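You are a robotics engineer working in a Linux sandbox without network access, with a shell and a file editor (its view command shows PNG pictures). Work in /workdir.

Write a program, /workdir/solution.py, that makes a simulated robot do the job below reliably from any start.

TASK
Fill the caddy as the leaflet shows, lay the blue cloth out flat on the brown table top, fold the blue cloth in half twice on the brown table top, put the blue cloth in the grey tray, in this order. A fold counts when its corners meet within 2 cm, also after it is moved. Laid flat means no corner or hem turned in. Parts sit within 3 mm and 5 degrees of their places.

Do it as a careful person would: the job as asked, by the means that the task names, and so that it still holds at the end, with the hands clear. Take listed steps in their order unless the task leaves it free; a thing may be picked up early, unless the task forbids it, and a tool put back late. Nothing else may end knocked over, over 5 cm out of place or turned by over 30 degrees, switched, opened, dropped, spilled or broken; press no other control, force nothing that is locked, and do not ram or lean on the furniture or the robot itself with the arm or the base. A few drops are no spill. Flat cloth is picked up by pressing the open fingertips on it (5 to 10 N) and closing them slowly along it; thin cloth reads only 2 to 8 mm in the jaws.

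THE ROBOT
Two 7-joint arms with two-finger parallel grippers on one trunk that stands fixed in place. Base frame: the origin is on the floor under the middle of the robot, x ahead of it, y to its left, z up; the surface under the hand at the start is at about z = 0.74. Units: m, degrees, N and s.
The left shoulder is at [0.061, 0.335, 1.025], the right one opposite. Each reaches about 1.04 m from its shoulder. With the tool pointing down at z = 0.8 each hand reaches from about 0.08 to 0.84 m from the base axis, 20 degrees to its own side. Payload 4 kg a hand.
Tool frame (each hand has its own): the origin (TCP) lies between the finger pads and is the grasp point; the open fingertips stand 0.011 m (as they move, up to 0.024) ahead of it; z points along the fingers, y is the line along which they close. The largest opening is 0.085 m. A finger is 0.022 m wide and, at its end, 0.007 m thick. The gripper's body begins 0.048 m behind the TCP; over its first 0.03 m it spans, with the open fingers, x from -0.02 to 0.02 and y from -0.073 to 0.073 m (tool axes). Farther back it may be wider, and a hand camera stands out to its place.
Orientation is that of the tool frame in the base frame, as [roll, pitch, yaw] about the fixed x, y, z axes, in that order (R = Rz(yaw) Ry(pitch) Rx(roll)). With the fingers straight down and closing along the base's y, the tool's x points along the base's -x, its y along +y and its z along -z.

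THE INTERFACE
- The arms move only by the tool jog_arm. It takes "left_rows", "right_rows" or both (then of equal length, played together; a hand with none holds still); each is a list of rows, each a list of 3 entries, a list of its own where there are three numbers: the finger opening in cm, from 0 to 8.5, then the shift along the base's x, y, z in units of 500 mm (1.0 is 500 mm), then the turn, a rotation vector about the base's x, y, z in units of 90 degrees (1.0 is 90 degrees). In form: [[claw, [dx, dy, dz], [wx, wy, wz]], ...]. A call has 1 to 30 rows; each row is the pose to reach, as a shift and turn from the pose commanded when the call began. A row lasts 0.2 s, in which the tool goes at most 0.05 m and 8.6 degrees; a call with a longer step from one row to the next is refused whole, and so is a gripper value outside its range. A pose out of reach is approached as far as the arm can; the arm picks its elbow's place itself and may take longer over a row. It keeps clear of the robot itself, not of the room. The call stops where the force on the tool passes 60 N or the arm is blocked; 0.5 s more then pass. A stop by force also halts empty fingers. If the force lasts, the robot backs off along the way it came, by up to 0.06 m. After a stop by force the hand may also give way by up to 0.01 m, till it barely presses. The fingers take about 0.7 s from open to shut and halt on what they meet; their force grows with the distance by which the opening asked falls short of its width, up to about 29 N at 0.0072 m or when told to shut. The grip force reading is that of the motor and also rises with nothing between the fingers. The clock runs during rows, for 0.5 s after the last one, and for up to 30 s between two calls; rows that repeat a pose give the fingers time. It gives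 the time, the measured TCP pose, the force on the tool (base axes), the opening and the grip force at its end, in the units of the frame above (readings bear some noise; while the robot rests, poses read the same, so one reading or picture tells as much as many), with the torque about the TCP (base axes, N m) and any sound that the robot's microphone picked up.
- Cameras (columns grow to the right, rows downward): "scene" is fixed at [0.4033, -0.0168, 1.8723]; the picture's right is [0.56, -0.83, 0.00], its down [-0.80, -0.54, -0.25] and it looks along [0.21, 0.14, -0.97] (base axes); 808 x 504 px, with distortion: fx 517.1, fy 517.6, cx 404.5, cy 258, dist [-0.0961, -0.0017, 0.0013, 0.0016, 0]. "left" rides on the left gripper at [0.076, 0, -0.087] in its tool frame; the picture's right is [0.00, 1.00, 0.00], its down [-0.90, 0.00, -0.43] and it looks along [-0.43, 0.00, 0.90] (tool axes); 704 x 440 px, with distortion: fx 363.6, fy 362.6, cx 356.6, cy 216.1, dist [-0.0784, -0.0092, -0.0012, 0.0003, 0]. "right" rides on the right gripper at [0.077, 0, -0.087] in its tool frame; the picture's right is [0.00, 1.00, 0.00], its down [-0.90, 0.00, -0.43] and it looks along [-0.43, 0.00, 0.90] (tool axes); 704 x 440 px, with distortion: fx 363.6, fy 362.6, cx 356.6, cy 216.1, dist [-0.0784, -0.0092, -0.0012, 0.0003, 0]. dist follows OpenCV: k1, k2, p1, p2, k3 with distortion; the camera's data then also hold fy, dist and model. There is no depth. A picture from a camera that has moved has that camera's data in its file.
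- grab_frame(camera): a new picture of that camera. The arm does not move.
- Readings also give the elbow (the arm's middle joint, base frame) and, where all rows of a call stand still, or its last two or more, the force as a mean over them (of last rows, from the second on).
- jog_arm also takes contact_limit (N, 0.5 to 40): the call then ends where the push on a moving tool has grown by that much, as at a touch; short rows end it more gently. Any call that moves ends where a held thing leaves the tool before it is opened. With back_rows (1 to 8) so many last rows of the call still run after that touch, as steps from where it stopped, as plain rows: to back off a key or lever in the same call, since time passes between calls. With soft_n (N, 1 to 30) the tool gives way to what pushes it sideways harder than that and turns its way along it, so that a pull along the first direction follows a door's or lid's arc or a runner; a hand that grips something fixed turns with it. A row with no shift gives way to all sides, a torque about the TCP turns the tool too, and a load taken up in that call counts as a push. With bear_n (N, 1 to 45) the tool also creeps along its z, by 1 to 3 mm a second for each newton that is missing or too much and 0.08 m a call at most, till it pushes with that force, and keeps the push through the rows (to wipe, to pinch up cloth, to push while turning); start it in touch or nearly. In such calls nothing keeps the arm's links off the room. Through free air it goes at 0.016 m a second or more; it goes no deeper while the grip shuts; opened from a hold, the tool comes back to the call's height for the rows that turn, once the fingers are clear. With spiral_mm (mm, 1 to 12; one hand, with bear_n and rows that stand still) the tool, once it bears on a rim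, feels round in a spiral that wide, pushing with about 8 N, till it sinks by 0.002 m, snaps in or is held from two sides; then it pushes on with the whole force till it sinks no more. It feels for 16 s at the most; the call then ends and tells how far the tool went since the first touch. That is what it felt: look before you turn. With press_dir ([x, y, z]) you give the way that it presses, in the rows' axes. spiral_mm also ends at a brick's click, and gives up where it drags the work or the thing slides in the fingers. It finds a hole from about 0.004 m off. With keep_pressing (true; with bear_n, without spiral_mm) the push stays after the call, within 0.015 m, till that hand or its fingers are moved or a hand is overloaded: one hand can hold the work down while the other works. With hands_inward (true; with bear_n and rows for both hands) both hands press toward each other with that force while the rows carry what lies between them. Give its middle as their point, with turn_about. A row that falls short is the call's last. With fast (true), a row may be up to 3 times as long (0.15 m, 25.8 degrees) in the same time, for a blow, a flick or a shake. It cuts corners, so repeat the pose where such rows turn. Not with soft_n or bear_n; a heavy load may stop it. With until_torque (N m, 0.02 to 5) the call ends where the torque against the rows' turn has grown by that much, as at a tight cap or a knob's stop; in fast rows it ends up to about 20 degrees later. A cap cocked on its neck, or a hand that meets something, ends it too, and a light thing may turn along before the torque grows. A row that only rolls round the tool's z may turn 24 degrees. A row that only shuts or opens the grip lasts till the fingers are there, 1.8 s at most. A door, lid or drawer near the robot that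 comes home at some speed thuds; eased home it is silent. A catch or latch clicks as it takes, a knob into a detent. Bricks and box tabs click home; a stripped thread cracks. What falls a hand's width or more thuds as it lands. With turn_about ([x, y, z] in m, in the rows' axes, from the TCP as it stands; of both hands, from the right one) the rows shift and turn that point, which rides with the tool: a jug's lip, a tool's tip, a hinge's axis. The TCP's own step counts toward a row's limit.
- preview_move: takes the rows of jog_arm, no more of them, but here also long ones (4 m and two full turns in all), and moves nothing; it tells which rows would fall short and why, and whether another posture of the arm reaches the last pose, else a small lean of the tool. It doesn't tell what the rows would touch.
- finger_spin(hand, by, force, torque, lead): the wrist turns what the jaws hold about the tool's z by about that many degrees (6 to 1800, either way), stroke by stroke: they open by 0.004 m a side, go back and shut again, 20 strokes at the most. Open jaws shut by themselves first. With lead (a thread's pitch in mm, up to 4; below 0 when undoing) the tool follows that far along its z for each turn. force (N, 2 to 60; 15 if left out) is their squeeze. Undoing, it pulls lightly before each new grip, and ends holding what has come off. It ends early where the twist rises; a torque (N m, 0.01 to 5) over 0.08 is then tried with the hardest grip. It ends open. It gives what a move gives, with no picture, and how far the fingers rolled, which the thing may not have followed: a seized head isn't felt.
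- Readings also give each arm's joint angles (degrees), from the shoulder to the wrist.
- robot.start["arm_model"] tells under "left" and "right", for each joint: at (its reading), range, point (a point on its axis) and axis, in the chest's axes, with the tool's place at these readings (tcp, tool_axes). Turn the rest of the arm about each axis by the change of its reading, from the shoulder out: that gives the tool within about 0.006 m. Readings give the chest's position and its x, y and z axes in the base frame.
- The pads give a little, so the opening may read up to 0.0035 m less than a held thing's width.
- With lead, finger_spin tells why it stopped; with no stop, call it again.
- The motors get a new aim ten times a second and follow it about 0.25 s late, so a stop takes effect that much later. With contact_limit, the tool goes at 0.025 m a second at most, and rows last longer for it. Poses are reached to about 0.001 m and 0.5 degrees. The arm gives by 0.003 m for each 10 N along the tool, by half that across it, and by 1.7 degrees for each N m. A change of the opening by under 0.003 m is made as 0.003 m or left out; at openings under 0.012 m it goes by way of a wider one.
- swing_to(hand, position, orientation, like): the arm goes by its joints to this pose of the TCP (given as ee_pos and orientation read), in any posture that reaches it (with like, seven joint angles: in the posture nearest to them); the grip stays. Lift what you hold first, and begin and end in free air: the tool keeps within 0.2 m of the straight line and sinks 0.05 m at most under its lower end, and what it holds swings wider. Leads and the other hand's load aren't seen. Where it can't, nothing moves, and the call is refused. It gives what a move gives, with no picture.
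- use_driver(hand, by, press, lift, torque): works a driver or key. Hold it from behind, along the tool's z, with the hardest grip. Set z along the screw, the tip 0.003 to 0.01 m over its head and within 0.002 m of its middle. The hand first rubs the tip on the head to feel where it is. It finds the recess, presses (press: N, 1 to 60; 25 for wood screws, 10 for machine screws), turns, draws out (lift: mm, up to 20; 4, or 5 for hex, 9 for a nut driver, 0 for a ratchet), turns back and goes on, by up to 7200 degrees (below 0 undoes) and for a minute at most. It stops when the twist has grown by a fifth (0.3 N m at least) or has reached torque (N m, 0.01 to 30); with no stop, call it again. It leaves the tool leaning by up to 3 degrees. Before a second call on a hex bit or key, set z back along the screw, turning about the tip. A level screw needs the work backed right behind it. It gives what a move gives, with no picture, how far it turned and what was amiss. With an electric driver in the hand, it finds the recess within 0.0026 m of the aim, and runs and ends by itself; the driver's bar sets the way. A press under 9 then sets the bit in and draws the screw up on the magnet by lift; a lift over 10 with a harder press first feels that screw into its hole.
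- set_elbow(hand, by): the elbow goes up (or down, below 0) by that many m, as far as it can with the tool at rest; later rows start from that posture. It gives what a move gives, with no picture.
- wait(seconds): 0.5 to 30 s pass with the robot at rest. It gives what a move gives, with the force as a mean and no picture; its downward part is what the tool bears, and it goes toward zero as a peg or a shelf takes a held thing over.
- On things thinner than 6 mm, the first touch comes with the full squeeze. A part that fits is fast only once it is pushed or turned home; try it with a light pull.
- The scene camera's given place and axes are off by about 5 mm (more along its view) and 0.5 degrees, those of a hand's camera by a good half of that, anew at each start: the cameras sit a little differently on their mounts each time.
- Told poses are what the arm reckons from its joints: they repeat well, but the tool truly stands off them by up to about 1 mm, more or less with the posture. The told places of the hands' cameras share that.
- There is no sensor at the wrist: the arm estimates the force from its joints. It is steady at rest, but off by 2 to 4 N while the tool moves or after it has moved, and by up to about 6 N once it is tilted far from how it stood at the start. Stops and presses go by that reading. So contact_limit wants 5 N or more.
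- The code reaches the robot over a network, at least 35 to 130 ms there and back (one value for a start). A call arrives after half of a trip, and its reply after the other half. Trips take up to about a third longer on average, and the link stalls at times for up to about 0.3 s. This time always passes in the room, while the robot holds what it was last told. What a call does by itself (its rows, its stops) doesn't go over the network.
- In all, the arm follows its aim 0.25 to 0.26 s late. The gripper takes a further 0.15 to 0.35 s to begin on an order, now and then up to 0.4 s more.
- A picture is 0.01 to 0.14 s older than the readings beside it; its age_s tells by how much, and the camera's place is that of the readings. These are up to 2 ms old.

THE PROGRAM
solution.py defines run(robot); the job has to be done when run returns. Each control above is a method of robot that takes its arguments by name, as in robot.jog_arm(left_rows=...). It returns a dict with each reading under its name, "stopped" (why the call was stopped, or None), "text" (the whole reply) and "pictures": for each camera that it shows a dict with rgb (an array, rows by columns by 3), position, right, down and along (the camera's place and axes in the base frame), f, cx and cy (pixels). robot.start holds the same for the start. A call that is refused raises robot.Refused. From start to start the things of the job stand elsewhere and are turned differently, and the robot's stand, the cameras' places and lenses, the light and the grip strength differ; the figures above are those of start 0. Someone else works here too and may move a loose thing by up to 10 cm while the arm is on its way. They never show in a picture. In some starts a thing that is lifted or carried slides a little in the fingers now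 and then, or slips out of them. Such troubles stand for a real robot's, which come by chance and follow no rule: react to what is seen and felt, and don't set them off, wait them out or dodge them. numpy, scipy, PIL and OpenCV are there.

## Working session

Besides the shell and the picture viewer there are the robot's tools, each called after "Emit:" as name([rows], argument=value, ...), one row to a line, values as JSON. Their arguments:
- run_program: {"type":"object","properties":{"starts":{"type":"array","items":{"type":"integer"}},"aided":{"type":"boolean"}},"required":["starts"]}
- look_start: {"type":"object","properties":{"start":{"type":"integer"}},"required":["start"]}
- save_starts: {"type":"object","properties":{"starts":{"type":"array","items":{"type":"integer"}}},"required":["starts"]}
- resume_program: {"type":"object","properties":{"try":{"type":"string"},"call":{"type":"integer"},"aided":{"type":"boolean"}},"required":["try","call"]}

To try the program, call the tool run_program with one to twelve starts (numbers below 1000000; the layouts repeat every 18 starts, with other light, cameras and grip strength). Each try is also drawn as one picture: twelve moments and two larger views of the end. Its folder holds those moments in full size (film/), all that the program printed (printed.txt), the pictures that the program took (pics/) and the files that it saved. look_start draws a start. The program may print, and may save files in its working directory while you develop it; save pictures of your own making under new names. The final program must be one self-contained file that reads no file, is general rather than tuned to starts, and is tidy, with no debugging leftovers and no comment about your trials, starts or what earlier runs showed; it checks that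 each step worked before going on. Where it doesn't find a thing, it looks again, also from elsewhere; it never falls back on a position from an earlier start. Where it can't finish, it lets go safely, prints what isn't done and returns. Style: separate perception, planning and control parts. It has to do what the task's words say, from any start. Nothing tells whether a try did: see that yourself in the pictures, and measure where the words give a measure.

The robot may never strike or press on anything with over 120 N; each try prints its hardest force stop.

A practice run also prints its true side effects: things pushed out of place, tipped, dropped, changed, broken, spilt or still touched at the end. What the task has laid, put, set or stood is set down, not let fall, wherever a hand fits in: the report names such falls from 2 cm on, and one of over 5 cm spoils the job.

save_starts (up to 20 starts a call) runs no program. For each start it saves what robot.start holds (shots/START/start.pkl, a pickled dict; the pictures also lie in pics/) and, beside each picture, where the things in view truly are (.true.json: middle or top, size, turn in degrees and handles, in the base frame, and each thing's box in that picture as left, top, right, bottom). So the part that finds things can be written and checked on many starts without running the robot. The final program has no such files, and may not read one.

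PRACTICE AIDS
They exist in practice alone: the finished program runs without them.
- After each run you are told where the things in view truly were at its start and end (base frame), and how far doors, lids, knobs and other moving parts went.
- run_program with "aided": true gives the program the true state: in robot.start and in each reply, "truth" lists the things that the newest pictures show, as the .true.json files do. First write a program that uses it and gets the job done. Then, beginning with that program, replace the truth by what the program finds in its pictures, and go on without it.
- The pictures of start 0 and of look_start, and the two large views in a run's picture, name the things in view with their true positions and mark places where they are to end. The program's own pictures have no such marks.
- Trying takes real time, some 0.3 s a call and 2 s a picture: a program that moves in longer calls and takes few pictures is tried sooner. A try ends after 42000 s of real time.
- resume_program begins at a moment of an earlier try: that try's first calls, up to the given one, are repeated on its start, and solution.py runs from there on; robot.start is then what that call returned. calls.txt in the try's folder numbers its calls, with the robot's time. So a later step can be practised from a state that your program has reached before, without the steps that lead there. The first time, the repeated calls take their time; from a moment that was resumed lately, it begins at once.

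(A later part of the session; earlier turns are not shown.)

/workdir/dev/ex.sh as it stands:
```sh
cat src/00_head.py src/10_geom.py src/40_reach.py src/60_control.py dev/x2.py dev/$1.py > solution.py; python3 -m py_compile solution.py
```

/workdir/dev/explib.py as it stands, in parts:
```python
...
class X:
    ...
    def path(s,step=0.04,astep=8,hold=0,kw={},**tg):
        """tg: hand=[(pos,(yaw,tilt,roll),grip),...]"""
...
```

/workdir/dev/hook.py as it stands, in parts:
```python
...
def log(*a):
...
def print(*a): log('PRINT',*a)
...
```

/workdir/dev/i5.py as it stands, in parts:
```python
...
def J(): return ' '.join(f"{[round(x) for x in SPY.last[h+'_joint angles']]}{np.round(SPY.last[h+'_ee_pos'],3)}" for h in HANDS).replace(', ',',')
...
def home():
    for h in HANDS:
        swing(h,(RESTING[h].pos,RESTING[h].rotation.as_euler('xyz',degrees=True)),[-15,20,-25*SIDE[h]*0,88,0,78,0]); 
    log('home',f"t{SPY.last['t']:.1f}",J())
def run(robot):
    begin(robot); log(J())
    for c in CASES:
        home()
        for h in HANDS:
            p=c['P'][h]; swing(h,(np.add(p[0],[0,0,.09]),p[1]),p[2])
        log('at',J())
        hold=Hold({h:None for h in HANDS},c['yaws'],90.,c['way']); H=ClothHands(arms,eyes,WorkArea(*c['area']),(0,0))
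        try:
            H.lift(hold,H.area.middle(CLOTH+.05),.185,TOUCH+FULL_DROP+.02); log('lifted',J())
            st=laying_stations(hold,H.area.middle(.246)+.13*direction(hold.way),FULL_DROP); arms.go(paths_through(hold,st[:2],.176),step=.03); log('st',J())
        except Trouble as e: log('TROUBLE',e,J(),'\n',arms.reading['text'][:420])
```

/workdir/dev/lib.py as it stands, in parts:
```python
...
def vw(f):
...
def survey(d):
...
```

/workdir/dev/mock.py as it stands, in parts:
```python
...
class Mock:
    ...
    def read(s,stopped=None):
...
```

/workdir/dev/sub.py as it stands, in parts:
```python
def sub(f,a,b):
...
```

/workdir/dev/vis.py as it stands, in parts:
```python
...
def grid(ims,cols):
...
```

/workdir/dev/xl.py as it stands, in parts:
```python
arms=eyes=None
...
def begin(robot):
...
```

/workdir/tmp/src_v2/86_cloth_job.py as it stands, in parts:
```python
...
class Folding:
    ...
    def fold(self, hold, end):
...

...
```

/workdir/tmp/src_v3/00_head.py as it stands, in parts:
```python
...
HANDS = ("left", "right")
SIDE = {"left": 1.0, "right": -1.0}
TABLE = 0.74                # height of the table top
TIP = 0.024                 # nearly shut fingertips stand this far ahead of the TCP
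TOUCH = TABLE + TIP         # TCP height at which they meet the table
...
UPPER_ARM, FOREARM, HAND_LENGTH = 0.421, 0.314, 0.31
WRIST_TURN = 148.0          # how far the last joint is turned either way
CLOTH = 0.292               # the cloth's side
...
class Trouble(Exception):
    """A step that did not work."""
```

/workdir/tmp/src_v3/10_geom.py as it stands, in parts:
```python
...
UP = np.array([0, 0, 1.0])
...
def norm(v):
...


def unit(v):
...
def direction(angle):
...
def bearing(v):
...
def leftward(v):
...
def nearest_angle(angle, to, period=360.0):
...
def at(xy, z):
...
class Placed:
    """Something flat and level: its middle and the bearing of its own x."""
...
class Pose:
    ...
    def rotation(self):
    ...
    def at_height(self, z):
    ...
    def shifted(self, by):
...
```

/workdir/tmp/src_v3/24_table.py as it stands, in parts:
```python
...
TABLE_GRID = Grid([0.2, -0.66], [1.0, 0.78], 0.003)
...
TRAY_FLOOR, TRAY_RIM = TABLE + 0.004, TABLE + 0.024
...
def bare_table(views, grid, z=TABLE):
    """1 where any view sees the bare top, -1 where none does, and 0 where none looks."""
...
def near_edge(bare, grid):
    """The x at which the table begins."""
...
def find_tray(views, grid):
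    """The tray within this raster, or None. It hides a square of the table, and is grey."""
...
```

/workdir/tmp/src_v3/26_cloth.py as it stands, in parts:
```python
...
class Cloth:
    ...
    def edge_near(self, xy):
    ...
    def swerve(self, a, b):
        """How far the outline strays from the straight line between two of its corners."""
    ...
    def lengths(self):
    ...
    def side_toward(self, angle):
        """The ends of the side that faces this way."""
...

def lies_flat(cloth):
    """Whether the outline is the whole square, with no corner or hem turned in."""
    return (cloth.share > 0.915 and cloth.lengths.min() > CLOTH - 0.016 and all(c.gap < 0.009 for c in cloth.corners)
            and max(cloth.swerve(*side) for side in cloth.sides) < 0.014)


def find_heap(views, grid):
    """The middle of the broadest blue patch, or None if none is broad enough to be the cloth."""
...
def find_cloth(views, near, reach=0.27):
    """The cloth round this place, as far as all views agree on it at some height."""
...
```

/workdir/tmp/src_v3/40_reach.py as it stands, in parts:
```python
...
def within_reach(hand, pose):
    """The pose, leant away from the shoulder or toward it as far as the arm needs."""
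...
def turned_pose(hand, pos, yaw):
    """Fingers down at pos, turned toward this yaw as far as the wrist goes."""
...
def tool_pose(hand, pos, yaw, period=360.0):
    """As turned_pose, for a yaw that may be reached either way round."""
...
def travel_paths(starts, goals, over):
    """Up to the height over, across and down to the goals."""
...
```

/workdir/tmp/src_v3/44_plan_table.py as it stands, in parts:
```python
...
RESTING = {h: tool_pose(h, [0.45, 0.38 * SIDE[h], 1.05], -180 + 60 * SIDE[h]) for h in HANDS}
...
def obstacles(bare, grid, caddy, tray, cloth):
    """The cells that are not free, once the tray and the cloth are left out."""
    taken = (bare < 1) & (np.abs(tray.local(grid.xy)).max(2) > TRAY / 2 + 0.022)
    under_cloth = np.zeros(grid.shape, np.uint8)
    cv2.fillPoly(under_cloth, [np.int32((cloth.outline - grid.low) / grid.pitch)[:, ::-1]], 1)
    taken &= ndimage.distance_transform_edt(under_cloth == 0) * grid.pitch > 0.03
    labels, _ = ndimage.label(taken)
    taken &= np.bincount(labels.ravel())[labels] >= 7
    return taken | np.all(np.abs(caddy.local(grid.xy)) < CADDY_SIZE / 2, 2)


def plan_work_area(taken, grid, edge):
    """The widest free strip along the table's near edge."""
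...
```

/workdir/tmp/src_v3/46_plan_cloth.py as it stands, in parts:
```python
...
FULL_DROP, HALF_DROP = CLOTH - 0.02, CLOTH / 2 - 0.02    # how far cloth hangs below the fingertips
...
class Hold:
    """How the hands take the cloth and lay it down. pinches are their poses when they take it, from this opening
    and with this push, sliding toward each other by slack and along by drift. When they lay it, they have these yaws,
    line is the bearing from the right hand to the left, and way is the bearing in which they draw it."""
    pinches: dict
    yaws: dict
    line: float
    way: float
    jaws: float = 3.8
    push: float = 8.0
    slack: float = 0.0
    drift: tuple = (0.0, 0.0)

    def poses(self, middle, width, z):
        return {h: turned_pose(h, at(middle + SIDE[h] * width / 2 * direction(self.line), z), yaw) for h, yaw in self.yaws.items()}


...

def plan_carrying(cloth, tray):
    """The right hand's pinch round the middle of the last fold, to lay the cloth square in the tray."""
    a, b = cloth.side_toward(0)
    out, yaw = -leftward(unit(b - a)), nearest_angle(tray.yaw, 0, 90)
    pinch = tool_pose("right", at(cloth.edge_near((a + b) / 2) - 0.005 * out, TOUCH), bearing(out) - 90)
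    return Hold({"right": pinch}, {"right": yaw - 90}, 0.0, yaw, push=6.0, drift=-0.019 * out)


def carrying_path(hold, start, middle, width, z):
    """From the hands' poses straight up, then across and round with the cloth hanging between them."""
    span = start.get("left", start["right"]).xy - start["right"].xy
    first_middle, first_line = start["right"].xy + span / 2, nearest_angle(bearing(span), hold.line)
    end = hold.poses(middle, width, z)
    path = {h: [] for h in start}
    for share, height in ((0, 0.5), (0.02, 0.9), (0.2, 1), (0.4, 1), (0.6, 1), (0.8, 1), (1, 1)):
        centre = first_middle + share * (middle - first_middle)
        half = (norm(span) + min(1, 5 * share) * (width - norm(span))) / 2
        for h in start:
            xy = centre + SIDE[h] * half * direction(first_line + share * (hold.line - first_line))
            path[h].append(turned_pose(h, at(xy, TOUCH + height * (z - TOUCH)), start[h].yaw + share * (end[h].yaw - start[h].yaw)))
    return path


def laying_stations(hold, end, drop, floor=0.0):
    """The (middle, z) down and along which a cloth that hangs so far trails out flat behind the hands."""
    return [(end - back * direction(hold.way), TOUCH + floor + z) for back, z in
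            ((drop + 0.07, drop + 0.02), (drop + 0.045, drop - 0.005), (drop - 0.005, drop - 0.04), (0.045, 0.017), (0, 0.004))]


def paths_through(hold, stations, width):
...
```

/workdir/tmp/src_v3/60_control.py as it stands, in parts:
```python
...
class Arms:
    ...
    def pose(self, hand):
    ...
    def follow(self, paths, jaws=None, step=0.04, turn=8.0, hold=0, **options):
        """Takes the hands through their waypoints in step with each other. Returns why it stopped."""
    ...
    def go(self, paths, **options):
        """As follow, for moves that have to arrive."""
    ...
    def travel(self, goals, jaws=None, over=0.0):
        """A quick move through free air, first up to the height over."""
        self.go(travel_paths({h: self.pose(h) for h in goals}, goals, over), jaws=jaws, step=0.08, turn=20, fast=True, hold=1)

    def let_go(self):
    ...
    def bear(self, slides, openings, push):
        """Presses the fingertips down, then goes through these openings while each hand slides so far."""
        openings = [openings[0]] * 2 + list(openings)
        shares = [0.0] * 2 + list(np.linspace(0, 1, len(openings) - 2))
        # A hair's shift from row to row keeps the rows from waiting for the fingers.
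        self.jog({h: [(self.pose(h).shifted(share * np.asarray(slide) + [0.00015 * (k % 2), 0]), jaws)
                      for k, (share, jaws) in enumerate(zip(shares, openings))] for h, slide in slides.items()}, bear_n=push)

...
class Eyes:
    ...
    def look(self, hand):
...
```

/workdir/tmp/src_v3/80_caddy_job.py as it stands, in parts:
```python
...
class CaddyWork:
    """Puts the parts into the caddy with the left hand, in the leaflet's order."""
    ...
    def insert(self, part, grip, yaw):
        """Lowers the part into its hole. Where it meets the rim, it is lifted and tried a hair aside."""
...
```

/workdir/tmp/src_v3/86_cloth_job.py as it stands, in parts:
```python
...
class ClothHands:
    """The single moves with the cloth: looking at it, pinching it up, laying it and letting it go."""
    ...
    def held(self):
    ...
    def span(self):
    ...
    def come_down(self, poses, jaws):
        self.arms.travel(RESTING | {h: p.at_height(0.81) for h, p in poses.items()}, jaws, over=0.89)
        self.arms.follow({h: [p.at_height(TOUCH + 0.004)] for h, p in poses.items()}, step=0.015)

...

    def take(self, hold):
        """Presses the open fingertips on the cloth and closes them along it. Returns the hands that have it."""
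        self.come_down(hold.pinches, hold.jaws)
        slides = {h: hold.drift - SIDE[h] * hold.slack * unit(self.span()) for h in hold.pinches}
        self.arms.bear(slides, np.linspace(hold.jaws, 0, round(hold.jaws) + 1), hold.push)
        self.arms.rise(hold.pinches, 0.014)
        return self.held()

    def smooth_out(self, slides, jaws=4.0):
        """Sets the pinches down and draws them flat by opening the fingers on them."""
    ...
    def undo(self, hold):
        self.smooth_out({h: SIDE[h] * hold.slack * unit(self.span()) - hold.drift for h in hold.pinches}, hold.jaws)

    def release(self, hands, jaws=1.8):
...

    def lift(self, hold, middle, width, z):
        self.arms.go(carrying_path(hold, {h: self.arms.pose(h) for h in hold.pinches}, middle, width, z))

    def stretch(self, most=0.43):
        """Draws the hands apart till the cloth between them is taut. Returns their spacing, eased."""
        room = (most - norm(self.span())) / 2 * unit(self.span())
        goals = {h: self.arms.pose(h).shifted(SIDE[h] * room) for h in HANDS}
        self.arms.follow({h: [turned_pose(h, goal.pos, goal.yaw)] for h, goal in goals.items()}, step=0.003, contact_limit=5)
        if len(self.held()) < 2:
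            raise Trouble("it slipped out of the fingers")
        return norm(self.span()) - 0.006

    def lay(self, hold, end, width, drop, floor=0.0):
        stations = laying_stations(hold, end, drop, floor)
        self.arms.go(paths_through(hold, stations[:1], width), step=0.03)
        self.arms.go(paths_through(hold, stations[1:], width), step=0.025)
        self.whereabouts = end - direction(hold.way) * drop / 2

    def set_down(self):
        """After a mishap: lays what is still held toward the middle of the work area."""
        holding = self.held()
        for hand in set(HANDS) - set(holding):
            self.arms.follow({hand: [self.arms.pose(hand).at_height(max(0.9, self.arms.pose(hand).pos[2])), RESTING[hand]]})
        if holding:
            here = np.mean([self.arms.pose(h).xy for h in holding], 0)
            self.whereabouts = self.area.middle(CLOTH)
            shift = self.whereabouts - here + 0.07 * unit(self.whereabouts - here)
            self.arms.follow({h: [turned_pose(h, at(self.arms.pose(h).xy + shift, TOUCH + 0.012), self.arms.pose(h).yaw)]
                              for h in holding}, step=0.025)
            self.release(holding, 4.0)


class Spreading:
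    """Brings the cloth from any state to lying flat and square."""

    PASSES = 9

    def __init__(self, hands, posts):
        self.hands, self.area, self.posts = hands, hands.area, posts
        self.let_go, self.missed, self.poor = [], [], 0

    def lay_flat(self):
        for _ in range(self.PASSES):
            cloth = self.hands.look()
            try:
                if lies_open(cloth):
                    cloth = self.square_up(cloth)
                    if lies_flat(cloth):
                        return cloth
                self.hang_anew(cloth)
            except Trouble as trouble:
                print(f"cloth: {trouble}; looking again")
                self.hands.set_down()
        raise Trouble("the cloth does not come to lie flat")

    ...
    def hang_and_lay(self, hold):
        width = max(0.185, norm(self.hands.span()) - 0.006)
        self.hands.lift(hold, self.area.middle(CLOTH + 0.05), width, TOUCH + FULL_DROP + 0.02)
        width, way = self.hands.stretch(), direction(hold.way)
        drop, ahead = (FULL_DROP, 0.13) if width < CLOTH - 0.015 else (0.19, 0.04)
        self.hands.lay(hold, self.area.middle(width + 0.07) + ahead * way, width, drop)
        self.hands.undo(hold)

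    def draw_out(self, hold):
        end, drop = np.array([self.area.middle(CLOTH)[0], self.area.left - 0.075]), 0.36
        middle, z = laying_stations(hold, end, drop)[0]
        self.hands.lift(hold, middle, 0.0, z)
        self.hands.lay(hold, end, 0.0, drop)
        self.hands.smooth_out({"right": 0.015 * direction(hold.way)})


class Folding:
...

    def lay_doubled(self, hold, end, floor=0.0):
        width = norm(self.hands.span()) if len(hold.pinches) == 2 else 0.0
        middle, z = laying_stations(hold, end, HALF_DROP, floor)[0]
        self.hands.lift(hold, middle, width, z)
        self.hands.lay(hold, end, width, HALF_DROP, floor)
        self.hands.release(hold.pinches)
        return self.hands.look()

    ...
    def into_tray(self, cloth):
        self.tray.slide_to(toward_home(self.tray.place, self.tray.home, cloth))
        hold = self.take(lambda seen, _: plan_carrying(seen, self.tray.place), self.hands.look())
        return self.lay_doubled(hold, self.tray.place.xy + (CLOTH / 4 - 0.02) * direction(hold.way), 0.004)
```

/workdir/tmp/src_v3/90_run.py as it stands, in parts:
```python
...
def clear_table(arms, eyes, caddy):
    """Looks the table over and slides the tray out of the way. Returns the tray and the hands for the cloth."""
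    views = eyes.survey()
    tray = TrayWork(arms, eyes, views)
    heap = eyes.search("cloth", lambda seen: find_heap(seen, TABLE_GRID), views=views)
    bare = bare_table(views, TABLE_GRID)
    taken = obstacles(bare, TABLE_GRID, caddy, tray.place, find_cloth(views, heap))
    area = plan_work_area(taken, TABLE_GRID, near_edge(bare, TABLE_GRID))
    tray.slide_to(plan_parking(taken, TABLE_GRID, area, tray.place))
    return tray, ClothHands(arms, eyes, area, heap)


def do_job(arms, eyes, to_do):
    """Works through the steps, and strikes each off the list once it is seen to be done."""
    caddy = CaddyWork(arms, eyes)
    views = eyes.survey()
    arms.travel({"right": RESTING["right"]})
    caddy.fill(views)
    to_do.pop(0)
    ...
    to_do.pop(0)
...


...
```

View /workdir/tmp/a.png

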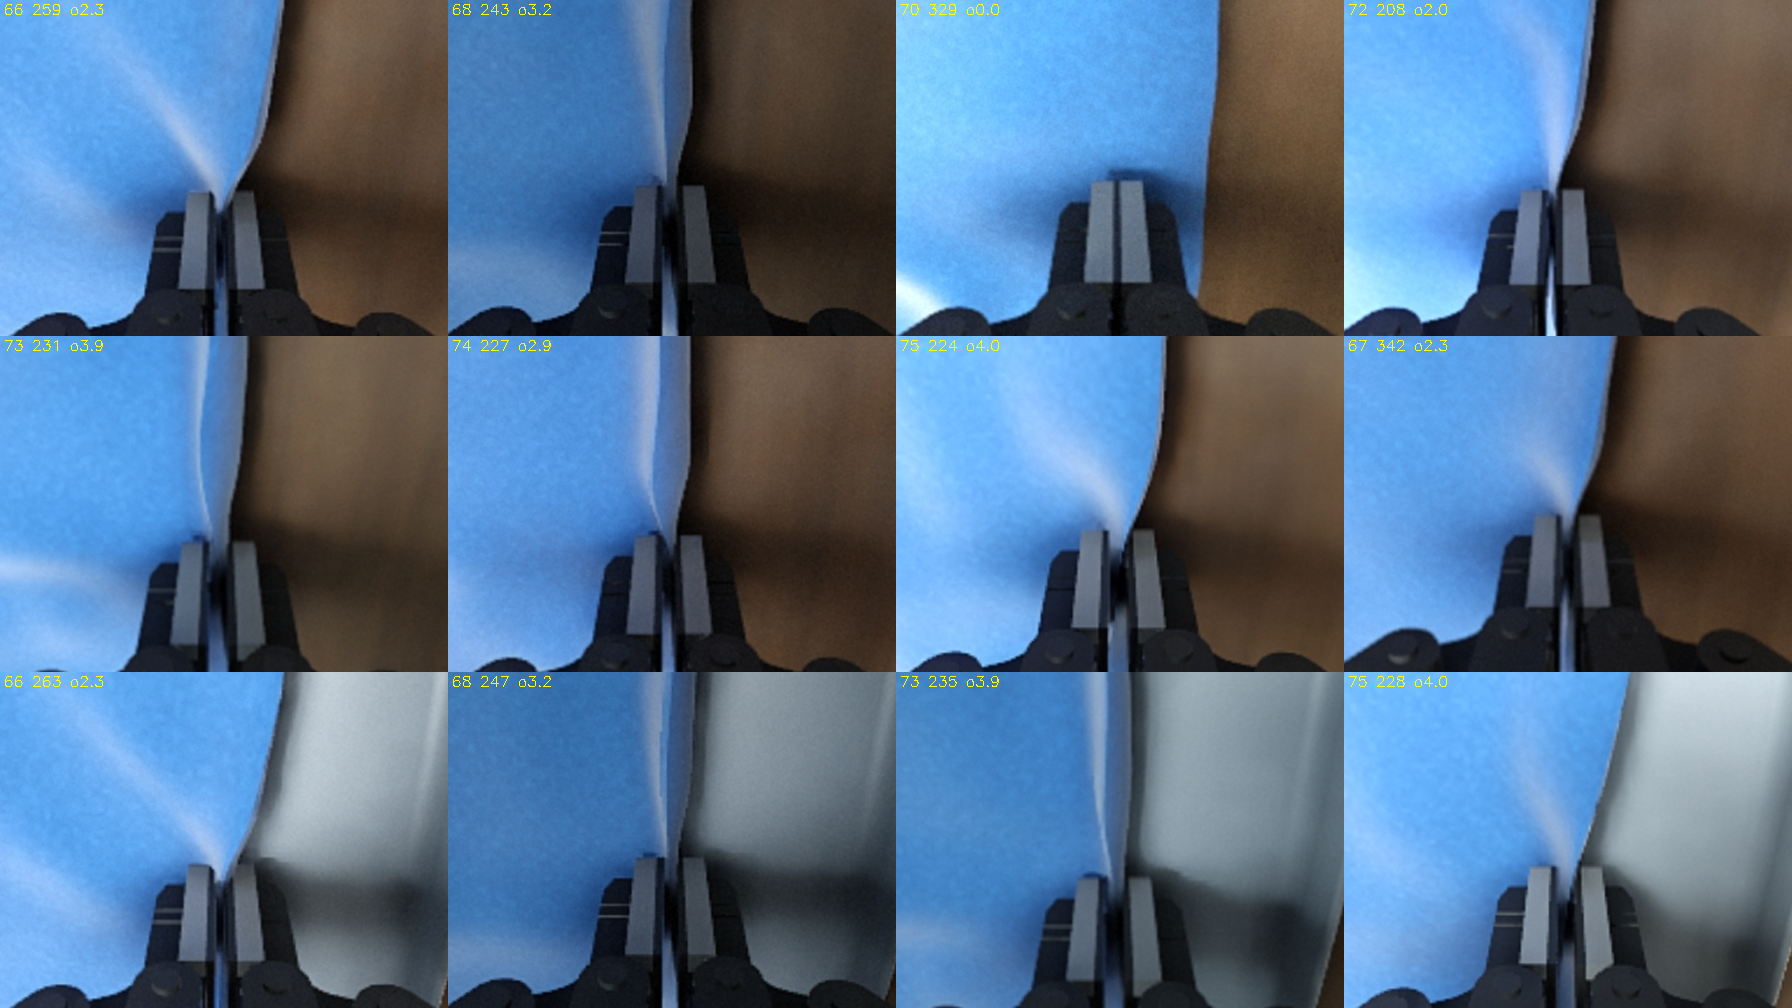

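```bash
cd /workdir; cat src/24_table.py; cat > dev/t28.py <<'E'
exec(open('/workdir/dev/lib.py').read()); sys.path.insert(0,'dev'); import vis
ims=[]
for d in sorted(glob.glob('runs/037_*')):
    L=[vw(f) for f in sorted(glob.glob(d+'/p*survey.pkl'))[-6:]]; V=[l[0] for l in L]; T=L[-1][1]
    bare=bare_table(V,TABLE_GRID); tray=find_tray(V,TABLE_GRID); heap=find_heap(V,TABLE_GRID); c=T['cleaning caddy']
    taken=obstacles(bare,TABLE_GRID,Placed(np.array(c['centre'][:2]),c['yaw']),tray,find_cloth(V,heap)); a=plan_work_area(taken,TABLE_GRID,near_edge(bare,TABLE_GRID))
    print(d[-2:],f"{a.near:.3f} {a.right:.3f} {a.left:.3f}",'spacer',T['brown table top']['top'][1]-.18 if 'top' in T['brown table top'] else T['brown table top'])
    im=np.dstack([bare<1,taken,bare<0]).astype(np.uint8)*255; ims.append(cv2.resize(im[::-1,::-1],None,fx=1,fy=1))
cv2.imwrite('tmp/a.png',vis.grid(ims,4))
E
python3 dev/t28.py
```

```text
# ---------------------------------------------------------------- perception: the table and the tray

TABLE_GRID = Grid([0.2, -0.66], [1.0, 0.78], 0.003)
TRAY = 0.215                # the tray's side
TRAY_FLOOR, TRAY_RIM = TABLE + 0.004, TABLE + 0.024


def bare_pixels(view):
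    """Where the picture shows the brown top, whose sheen changes slowly from place to place."""
    def brownish(tones, limits):
        return np.all(np.abs(tones - [-0.05, 0, 0]) < limits, 2)

    bare = brownish(view.tones, [0.4, 0.09, 0.13])
    for _ in range(3):
        weight = cv2.blur(np.float32(bare), (61, 61))[..., None]
        sheen = cv2.blur(view.tones * bare[..., None], (61, 61)) / (weight + 0.02) * [0.5, 1, 1]
        bare = brownish(view.tones - sheen, [0.4, 0.075, 0.11]) & brownish(view.tones, [0.52, 0.165, 0.24])
    return bare


def bare_table(views, grid, z=TABLE):
    """1 where any view sees the bare top, -1 where none does, and 0 where none looks."""
    seen = np.array([view.seen(bare_pixels(view), grid.level(z)) for view in views])
    return np.where((seen > 0.5).any(0), 1, np.where(np.isnan(seen).all(0), 0, -1))


def near_edge(bare, grid):
    """The x at which the table begins."""
    ahead = np.abs(grid.xy[0, :, 1]) < 0.45
    share = ndimage.minimum_filter1d((bare[:, ahead] > 0).mean(1), 9, origin=-4)
    return float(grid.xy[np.argmax(share > 0.62), 0, 0])


def find_tray(views, grid):
    """The tray within this raster, or None. It hides a square of the table, and is grey."""
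    def pattern(x, y):
        outside = np.maximum(np.abs(x), np.abs(y)) - TRAY / 2
        return np.where(outside < 0, outside > -0.025, np.where(outside < 0.02, -1, 0))

    grey = mean_of(np.array([view.seen((np.abs(view.tones[..., 1] + view.tones[..., 2] + 0.5) < 0.4), grid.level(TRAY_FLOOR))
                             for view in views]))
    evidence = -bare_table(views, grid, TRAY_RIM - 0.002)
    evidence = np.where(evidence > 0, ndimage.maximum_filter(grey, 9) > 0.5, evidence)
    score, xy, yaw = best_match(grid, evidence, pattern, 0.18, range(-45, 45, 2))
    return Placed(xy, yaw) if score > 0.66 else None
66 0.330 -0.447 0.183 spacer -0.41000000000000003
67 0.363 -0.399 0.222 spacer -0.41000000000000003
68 0.330 -0.399 0.342 spacer -0.41000000000000003
69 0.330 -0.399 0.138 spacer -0.41000000000000003
70 0.363 -0.300 0.255 spacer -0.31
71 0.330 -0.396 0.204 spacer -0.36
72 0.366 -0.348 0.387 spacer -0.36
73 0.330 -0.351 0.186 spacer -0.36
74 0.330 -0.399 0.138 spacer -0.41000000000000003
75 0.363 -0.453 0.096 spacer -0.46
76 0.366 -0.402 0.252 spacer -0.41000000000000003
77 0.330 -0.450 0.150 spacer -0.41000000000000003
```

View /workdir/tmp/a.png

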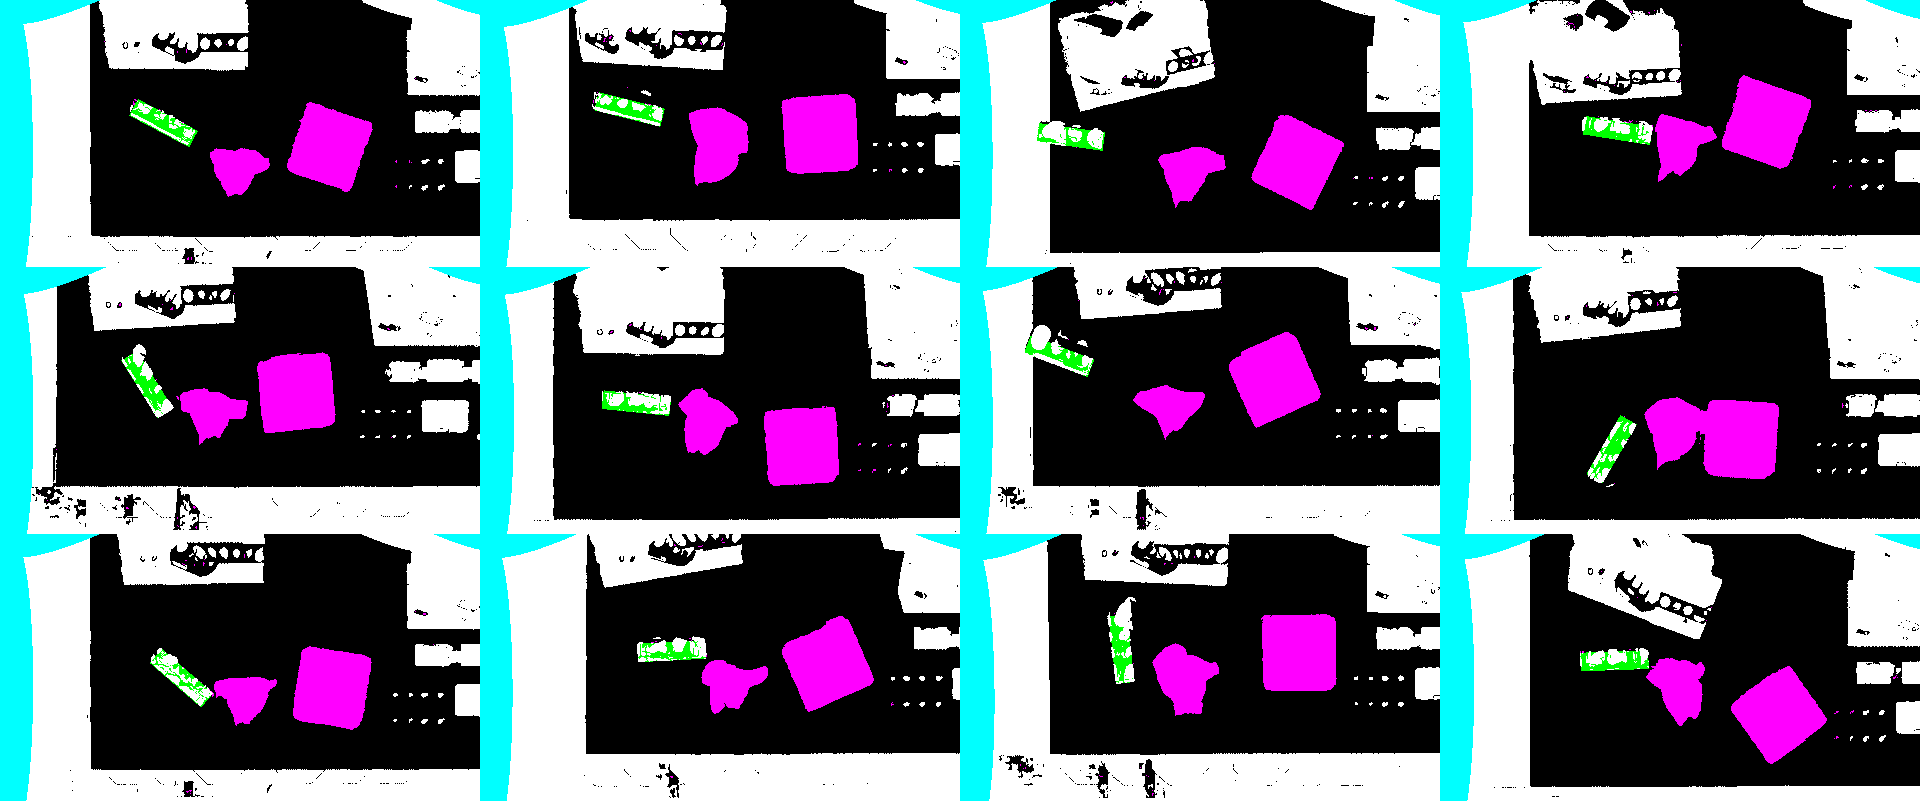

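```bash
cd /workdir; cat > dev/t28.py <<'E'
exec(open('/workdir/dev/lib.py').read()); sys.path.insert(0,'dev'); import vis
for d in sorted(glob.glob('runs/037_*'))+sorted(glob.glob('runs/033_*')):
    fs=sorted(glob.glob(d+'/p*survey.pkl'))[-6:]
    if len(glob.glob(d+'/p*survey.pkl'))<12 or sum('r_s' in f for f in fs)!=3: continue
    L=[vw(f) for f in fs]; V=[l[0] for l in L]; T=L[-1][1]
    bare=bare_table(V,TABLE_GRID); tray=find_tray(V,TABLE_GRID); heap=find_heap(V,TABLE_GRID); c=T['cleaning caddy']; cl=find_cloth(V,heap); out=[]
    for b in (bare,np.minimum(bare,bare_table(V,TABLE_GRID,TABLE+.012))):
        taken=obstacles(b,TABLE_GRID,Placed(np.array(c['centre'][:2]),c['yaw']),tray,cl); a=plan_work_area(taken,TABLE_GRID,near_edge(bare,TABLE_GRID)); out.append(f"{(a.right-T['brown table top']['top'][1]+.18)*1e3:.0f} {a.left:.3f}")
    print(d[-2:],*out,end=' | ')
E
sed -i 's/\[labels\] >= 7/[labels] >= 3/' src/44_plan_table.py; python3 dev/t28.py
```

```text
66 5 0.183 11 0.183 | 67 11 0.222 11 0.222 | 68 11 0.342 11 0.342 | 69 11 0.138 11 0.138 | 70 10 0.255 10 0.255 | 71 6 0.204 9 0.201 | 72 12 0.387 12 0.387 | 73 9 0.186 9 0.186 | 74 11 0.138 11 0.138 | 75 7 0.096 10 0.096 | 76 8 0.252 8 0.243 | 77 2 0.150 8 0.150 | 55 9 0.186 9 0.186 | 56 11 0.138 11 0.138 | Traceback (most recent call last):
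  File "/workdir/dev/t28.py", line 6, in <module>
    bare=bare_table(V,TABLE_GRID); tray=find_tray(V,TABLE_GRID); heap=find_heap(V,TABLE_GRID); c=T['cleaning caddy']; cl=find_cloth(V,heap); out=[]
                                                                                                                         ~~~~~~~~~~^^^^^^^^
  File "/workdir/src/26_cloth.py", line 126, in find_cloth
    grid = Grid(np.subtract(near, reach), np.add(near, reach), 0.001)
                ~~~~~~~~~~~^^^^^^^^^^^^^
TypeError: unsupported operand type(s) for -: 'NoneType' and 'float'
```

```bash
cd /workdir; python3 - <<'E'
exec(open('dev/sub.py').read())
sub('src/44_plan_table.py',"[labels] >= 3","[labels] >= 4")
sub('src/90_run.py',"""    bare = bare_table(views, TABLE_GRID)
    taken = obstacles(bare, TABLE_GRID,""","""    bare = bare_table(views, TABLE_GRID)
    taken = obstacles(np.minimum(bare, bare_table(views, TABLE_GRID, TABLE + 0.012)), TABLE_GRID,""")
sub('src/90_run.py',"""    caddy = CaddyWork(arms, eyes)
""","""    caddy = CaddyWork(arms, eyes)
    arms.unwind([h for h in HANDS if arms.is_wound(h)])
""")
f='src/60_control.py'
sub(f,'''        """A quick move through free air, first up to the height over."""
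        self.go(travel_paths({h: self.pose(h) for h in goals}, goals, over), jaws=jaws, step=0.08, turn=20, fast=True, hold=1)
''','''        """A quick move through free air, first up to the height over. If an arm falls short, both begin anew."""
        for last_try in (False, True):
            paths = travel_paths({h: self.pose(h) for h in goals}, goals, over)
            stopped = self.follow(paths, jaws=jaws, step=0.08, turn=20, fast=True, hold=1)
            if not stopped:
                return
            if last_try or "fell short" not in stopped:
                raise Trouble(stopped)
            self.unwind(HANDS)

    def is_wound(self, hand):
        """Whether the shoulder is turned to the back, where it soon meets its stop."""
        swivel, tilt = self.reading[hand + "_joint angles"][:2]
        return tilt < 0 or abs(swivel) > 110

    def unwind(self, hands):
        """Lifts these hands and swings them to their resting places with the elbows up and ahead."""
        for hand in hands:
            if self.pose(hand).pos[2] < 0.95:
                self.follow({hand: [within_reach(hand, self.pose(hand).at_height(0.97))]})
        for hand in sorted(hands, key=lambda h: norm(self.pose(h).xy - RESTING[h].xy)):
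            self.reading = self.robot.swing_to(hand=hand, position=RESTING[hand].pos.tolist(), like=EASY_JOINTS,
                                               orientation=RESTING[hand].rotation.as_euler("xyz", degrees=True).tolist())
''')
sub('src/00_head.py',"WRIST_TURN =","EASY_JOINTS = [-15, 20, 0, 88, 0, 78, -60]\nWRIST_TURN =")
sub(f,'''share * np.asarray(slide) + [0.00015 * (k % 2), 0]), jaws)''','''share * np.asarray(slide)).shifted([0.00015 * (k % 2)]), jaws)''')
f='src/46_plan_cloth.py'
sub(f,"for share, height in ((0, 0.5), (0.02, 0.9), (0.2, 1), (0.4, 1), (0.6, 1), (0.8, 1), (1, 1)):","for share, height in ((0, 0.25), (0.02, 0.6), (0.1, 0.92), (0.3, 1), (0.55, 1), (0.8, 1), (1, 1)):")
sub(f,"        half = (norm(span) + min(1, 5 * share) * (width - norm(span))) / 2\n","")
sub(f,"SIDE[h] * half * direction(first_line","SIDE[h] * width / 2 * direction(first_line")
sub(f,'''def laying_stations(hold, end, drop, floor=0.0):
    """The (middle, z) down and along which a cloth that hangs so far trails out flat behind the hands."""
    return [(end - back * direction(hold.way), TOUCH + floor + z) for back, z in
            ((drop + 0.07, drop + 0.02), (drop + 0.045, drop - 0.005), (drop - 0.005, drop - 0.04), (0.045, 0.017), (0, 0.004))]
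''','''def draping_stations(end, way, drop):
    """The (middle, z) down and along which a cloth that hangs so far trails out flat behind the hands."""
    return [(end - back * direction(way), TOUCH + z) for back, z in
            ((drop + 0.07, drop + 0.02), (drop + 0.045, drop - 0.005), (drop - 0.005, drop - 0.04), (0.045, 0.017), (0, 0.004))]


def sweeping_stations(end, way, drag, floor=0.0, rim=0.0):
    """The (middle, z) of an arc that keeps a doubled cloth nearly taut while its hems are drawn so far along the floor."""
    arc = ((1, 1, 1.15 + rim / HALF_DROP), (1, 1, 1.06), (0.62, 0.6, 0.93), (0.35, 0.5, 0.7), (0.1, 0.4, 0.3), (0, 0.25, 0.12), (0, 0, 0.03))
    return [(end - (swing * HALF_DROP + left * drag) * direction(way), TOUCH + floor + height * HALF_DROP) for swing, left, height in arc]
''')
sub(f,'''def plan_carrying(cloth, tray):
    """The right hand's pinch round the middle of the last fold, to lay the cloth square in the tray."""
    a, b = cloth.side_toward(0)
    out, yaw = -leftward(unit(b - a)), nearest_angle(tray.yaw, 0, 90)
    pinch = tool_pose("right", at(cloth.edge_near((a + b) / 2) - 0.005 * out, TOUCH), bearing(out) - 90)
    return Hold({"right": pinch}, {"right": yaw - 90}, 0.0, yaw, push=6.0, drift=-0.019 * out)
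''','''def plan_carrying(cloth, way, lean=8.0, bite=0.028, push=10.0):
    """The right hand's pinch round the middle of the last fold. It leans so that the outer finger scrapes along
    the table and turns the fold up, while the inner one stays in its place."""
    a, b = cloth.side_toward(0)
    out, half, tilt = -leftward(unit(b - a)), 0.022, math.sin(math.radians(lean))
    spot = at(cloth.edge_near((a + b) / 2) + (half - bite + TIP * tilt) * out, TOUCH + half * tilt)
    pinch = replace(tool_pose("right", spot, bearing(out) - 90), lean=tuple(-lean * out))
    return Hold({"right": pinch}, {"right": way - 90}, 0.0, way, jaws=200 * half, push=push, drift=at(-half * out, -half * tilt / 2))
''')
sub(f,"drift: tuple = (0.0, 0.0)","drift: tuple = (0.0, 0.0, 0.0)")
f='src/86_cloth_job.py'
sub(f,"{h: [p.at_height(TOUCH + 0.004)] for h, p in poses.items()}, step=0.015","{h: [p.shifted(0.004 * UP)] for h, p in poses.items()}, step=0.015")
sub(f,'''        slides = {h: hold.drift - SIDE[h] * hold.slack * unit(self.span()) for h in hold.pinches}
        self.arms.bear(slides,''','''        self.arms.bear(self.closing_slides(hold),''')
sub(f,'''    def take(self, hold):
        """Presses''','''    def closing_slides(self, hold):
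        return {h: hold.drift - SIDE[h] * hold.slack * at(unit(self.span()), 0) for h in hold.pinches}

    def take(self, hold):
        """Presses''')
sub(f,"self.smooth_out({h: SIDE[h] * hold.slack * unit(self.span()) - hold.drift for h in hold.pinches}, hold.jaws)","self.smooth_out({h: -slide for h, slide in self.closing_slides(hold).items()}, hold.jaws)")
sub(f,'''        self.arms.go(carrying_path(hold, {h: self.arms.pose(h) for h in hold.pinches}, middle, width, z))
''','''        paths = carrying_path(hold, {h: self.arms.pose(h) for h in hold.pinches}, middle, width, z)
        if self.arms.follow(paths):
            self.check_grip(hold)
            self.arms.go({h: path[-1:] for h, path in paths.items()})

    def check_grip(self, hold):
        if len(self.held()) < len(hold.pinches):
            raise Trouble("it slipped out of the fingers")
''')
sub(f,'''        if len(self.held()) < 2:
            raise Trouble("it slipped out of the fingers")
        return norm''','''        return norm''')
sub(f,'''    def lay(self, hold, end, width, drop, floor=0.0):
        stations = laying_stations(hold, end, drop, floor)
        self.arms.go(paths_through(hold, stations[:1], width), step=0.03)
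        self.arms.go(paths_through(hold, stations[1:], width), step=0.025)
        self.whereabouts = end - direction(hold.way) * drop / 2
''','''    def lay(self, hold, stations, width):
        self.check_grip(hold)
        self.arms.follow(paths_through(hold, stations[:1], width), step=0.03)
        self.check_grip(hold)
        self.arms.go(paths_through(hold, stations[1:], width), step=0.025)
        self.whereabouts = 0.62 * stations[-1][0] + 0.38 * stations[0][0]
''')
sub(f,'''            here = np.mean([self.arms.pose(h).xy for h in holding], 0)
            self.whereabouts = self.area.middle(CLOTH)
            shift = self.whereabouts - here + 0.07 * unit(self.whereabouts - here)
            self.arms.follow({h: [turned_pose(h, at(self.arms.pose(h).xy + shift, TOUCH + 0.012), self.arms.pose(h).yaw)]
                              for h in holding}, step=0.025)
            self.release(holding, 4.0)
''','''            self.whereabouts = self.area.middle(CLOTH)
            along = 0.08 * (unit(sum(SIDE[h] * direction(90) for h in holding)) if len(holding) == 1 else direction(0))
            for goal, z in ((self.whereabouts - along, self.arms.pose(holding[0]).pos[2]), (self.whereabouts + along, TOUCH + 0.012)):
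                poses = {h: self.arms.pose(h) for h in holding}
                shift = goal - np.mean([pose.xy for pose in poses.values()], 0)
                self.arms.follow({h: [turned_pose(h, at(pose.xy + shift, z), pose.yaw)] for h, pose in poses.items()}, step=0.025)
            self.release(holding, 4.0)
''')
sub(f,"(unit(sum(SIDE[h] * direction(90) for h in holding)) if len(holding) == 1 else direction(0))","direction(90 * SIDE[holding[0]] if len(holding) == 1 else 0)")
sub(f,"PASSES = 9","PASSES = 13")
sub(f,"self.let_go, self.missed, self.poor = [], [], 0","self.let_go, self.missed, self.poor, self.nearly = [], [], 0, 0")
sub(f,"""                    if lies_flat(cloth):
                        return cloth
""","""                    if lies_flat(cloth, 0.003 * min(self.nearly, 2)):
                        return cloth
                    self.nearly += 1
""")
sub('src/26_cloth.py','''def lies_flat(cloth):
    """Whether the outline is the whole square, with no corner or hem turned in."""
    return (cloth.share > 0.915 and cloth.lengths.min() > CLOTH - 0.016 and all(c.gap < 0.009 for c in cloth.corners)
            and max(cloth.swerve(*side) for side in cloth.sides) < 0.014)''','''def lies_flat(cloth, curl=0.0):
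    """Whether the outline is the whole square, with no corner or hem turned in. curl allows for a tip that stands up."""
    return (cloth.share > 0.94 and cloth.lengths.min() > CLOTH - 0.016 - curl and all(c.gap < 0.009 + curl for c in cloth.corners)
            and max(cloth.swerve(*side) for side in cloth.sides) < 0.014 + curl)''')
sub(f,"self.hands.lay(hold, self.area.middle(width + 0.07) + ahead * way, width, drop)","self.hands.lay(hold, draping_stations(self.area.middle(width + 0.07) + ahead * way, hold.way, drop), width)")
sub(f,'''        end, drop = np.array([self.area.middle(CLOTH)[0], self.area.left - 0.075]), 0.36
        middle, z = laying_stations(hold, end, drop)[0]
        self.hands.lift(hold, middle, 0.0, z)
        self.hands.lay(hold, end, 0.0, drop)
''','''        stations = draping_stations(np.array([self.area.middle(CLOTH)[0], self.area.left - 0.075]), hold.way, 0.36)
        self.hands.lift(hold, *stations[0], 0.0)
        self.hands.lay(hold, stations, 0.0)
''')
sub(f,"def lift(self, hold, middle, width, z):","def lift(self, hold, middle, z, width):")
sub(f,"self.area.middle(CLOTH + 0.05), width, TOUCH + FULL_DROP + 0.02)","self.area.middle(CLOTH + 0.05), TOUCH + FULL_DROP + 0.02, width)")
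sub(f,'''    def lay_doubled(self, hold, end, floor=0.0):
        width = norm(self.hands.span()) if len(hold.pinches) == 2 else 0.0
        middle, z = laying_stations(hold, end, HALF_DROP, floor)[0]
        self.hands.lift(hold, middle, width, z)
        self.hands.lay(hold, end, width, HALF_DROP, floor)
''','''    def lay_doubled(self, hold, end, drag=0.06, floor=0.0, rim=0.0):
        width = norm(self.hands.span()) if len(hold.pinches) == 2 else 0.0
        stations = sweeping_stations(end, hold.way, drag, floor, rim)
        self.hands.lift(hold, *stations[0], width)
        self.hands.lay(hold, stations, width)
''')
sub(f,'''plan_carrying(seen, self.tray.place), self.hands.look())
        return self.lay_doubled(hold, self.tray.place.xy + (CLOTH / 4 - 0.02) * direction(hold.way), 0.004)
''','''plan_carrying(seen, nearest_angle(self.tray.place.yaw, 0, 90)), self.hands.look())
        return self.lay_doubled(hold, self.tray.place.xy + 0.064 * direction(hold.way), 0.022, TRAY_FLOOR - TABLE, TRAY_RIM - TRAY_FLOOR)


''')
E
python3 - <<'E'
s=open('/workdir/dev/i5.py').read()
s=s.replace("H.area.middle(CLOTH+.05),.185,TOUCH+FULL_DROP+.02)","H.area.middle(CLOTH+.05),TOUCH+FULL_DROP+.02,.185)").replace("laying_stations(hold,H.area.middle(.246)+.13*direction(hold.way),FULL_DROP)","draping_stations(H.area.middle(.246)+.13*direction(hold.way),hold.way,FULL_DROP)")
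s=s.replace("arms.reading['text'][:420]","[l[:330] for l in arms.reading['text'].split('\\n') if 'short' in l]").replace("        home()\n        for h in HANDS:","        arms.unwind(HANDS); log('home',J())\n        for h in HANDS[::-1]:").replace("Hold({h:None for h in HANDS}","Hold({h:None for h in HANDS}").replace("begin(robot); log(J())","begin(robot); log(J()); ClothHands.check_grip=lambda *a:0")
open('/workdir/dev/i5.py','w').write(s)
E
sh dev/mk.sh i5
```

```text
(no output)
```

Emit:
run_program(starts=[69], aided=true)

```text
start 69: the program ran to its end; ended at 95 s after 24 calls; force stops 0; side effects: none; picture: runs/039_start69/film.png
truly, at the start (base frame, m): cleaning caddy middle [0.608, 0.244, 0.755], turned 81.0 degrees; screen cleaner middle [0.442, 0.204, 0.791], turned 168.0 degrees; dusting brush middle [0.555, 0.396, 0.783], turned 97.0 degrees; swab tube middle [0.523, 0.234, 0.782], turned -57.0 degrees; putty tub middle [0.473, 0.383, 0.769], turned -13.0 degrees; blue cloth middle [0.559, 0.059, 0.755], its own corners [[0.454, 0.121, 0.741], [0.496, 0.068, 0.741], [0.622, -0.032, 0.741], [0.609, 0.131, 0.742]], 26% lying open; brown table top top [0.69, -0.23, 0.74], turned -90.0 degrees; cloth tray top [0.624, -0.199, 0.744], turned -109.0 degrees; grey tray middle [0.624, -0.199, 0.752], turned -109.0 degrees; caddy leaflet middle [0.794, 0.268, 0.873], turned -87.0 degrees; white spacer middle [0.515, -0.41, 0.751], turned -90.0 degrees; white spacer middle [0.44, -0.41, 0.751], turned -90.0 degrees; white spacer middle [0.515, -0.456, 0.751], turned -90.0 degrees; white spacer middle [0.44, -0.456, 0.751], turned -90.0 degrees
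truly, at the end (base frame, m): cleaning caddy middle [0.608, 0.244, 0.755], turned 81.0 degrees; screen cleaner middle [0.442, 0.204, 0.791], turned 168.0 degrees; dusting brush middle [0.555, 0.396, 0.783], turned 97.0 degrees; swab tube middle [0.523, 0.234, 0.782], turned -57.0 degrees; putty tub middle [0.473, 0.383, 0.769], turned -13.0 degrees; blue cloth middle [0.559, 0.059, 0.755], its own corners [[0.454, 0.121, 0.741], [0.496, 0.068, 0.741], [0.622, -0.032, 0.741], [0.609, 0.131, 0.742]], 26% lying open; brown table top top [0.69, -0.23, 0.74], turned -90.0 degrees; cloth tray top [0.624, -0.199, 0.744], turned -109.0 degrees; white spacer middle [0.44, -0.41, 0.751], turned -90.0 degrees
```

```bash
cd /workdir; cat runs/039_start69/log.txt
```

```text
[139,-48,84,93,48,92,124][0.476 0.262 1.018] [1,32,-37,73,19,81,143][ 0.525 -0.14   1.026]
home [-11,13,-4,91,1,77,-54][0.45 0.38 1.05] [-10,13,-3,91,1,77,-53][ 0.45 -0.38  1.05]
REFUSED it found no way there; nothing moved
at [-11,13,-4,91,1,77,-54][0.45 0.38 1.05] [12,50,-24,68,20,66,-41][ 0.604 -0.099  0.865]
lifted [24,32,-23,63,12,87,-44][0.484 0.025 1.056] [4,23,-28,79,11,81,-31][ 0.485 -0.16   1.056]
TROUBLE the left arm fell short [4,25,-68,90,19,90,-74][0.273 0.069 1.056] [-3,46,-98,91,34,106,-96][ 0.28  -0.108  1.056] 
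 ['right hand out of reach, approached as far as the arm can: row 8 (row 8: the arm would meet the other arm; short by 0.007 m and 1.0 degrees)']
home [-13,13,-7,91,2,77,-54][0.45 0.38 1.05] [-12,13,-6,91,2,77,-54][ 0.45 -0.38  1.05]
at [44,58,-12,47,10,76,-13][ 0.498 -0.16   0.863] [39,21,31,123,-17,40,-130][ 0.387 -0.24   0.865]
lifted [38,35,-5,56,3,89,-42][ 0.485 -0.028  1.057] [30,18,20,83,-6,80,-54][ 0.486 -0.213  1.056]
st [46,14,-9,94,2,73,-55][0.298 0.016 1.031] [48,12,16,99,-2,87,-77][ 0.298 -0.162  1.03 ]
home [-12,13,-6,91,1,77,-54][0.45 0.38 1.05] [-12,13,-6,91,1,77,-54][ 0.45 -0.38  1.05]
REFUSED it found no way there; nothing moved
at [-12,13,-6,91,1,77,-54][0.45 0.38 1.05] [10,48,-35,77,27,64,-19][ 0.549 -0.066  0.864]
lifted [30,37,-22,55,13,90,-48][ 0.485 -0.029  1.056] [-6,21,-31,82,11,80,-25][ 0.485 -0.214  1.056]
st [31,15,-28,94,7,73,-60][0.298 0.016 1.031] [8,15,-35,97,7,87,-45][ 0.298 -0.161  1.031]
home [-12,13,-6,91,1,77,-54][0.45 0.38 1.05] [-14,13,-8,91,2,77,-54][ 0.45 -0.38  1.05]
at [23,51,-10,62,8,68,-23][0.605 0.046 0.863] [23,41,1,81,0,58,-48][ 0.561 -0.117  0.863]
lifted [31,30,-9,65,5,85,-39][0.485 0.026 1.057] [18,21,-5,79,2,80,-23][ 0.484 -0.16   1.056]
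TROUBLE the left arm fell short [4,27,-72,90,21,92,-77][0.273 0.069 1.055] [-6,41,-91,90,32,102,-86][ 0.296 -0.112  1.056] 
 ['right hand out of reach, approached as far as the arm can: row 8 (row 8: the arm would meet the other arm; short by 0.024 m and 2.0 degrees)']
```

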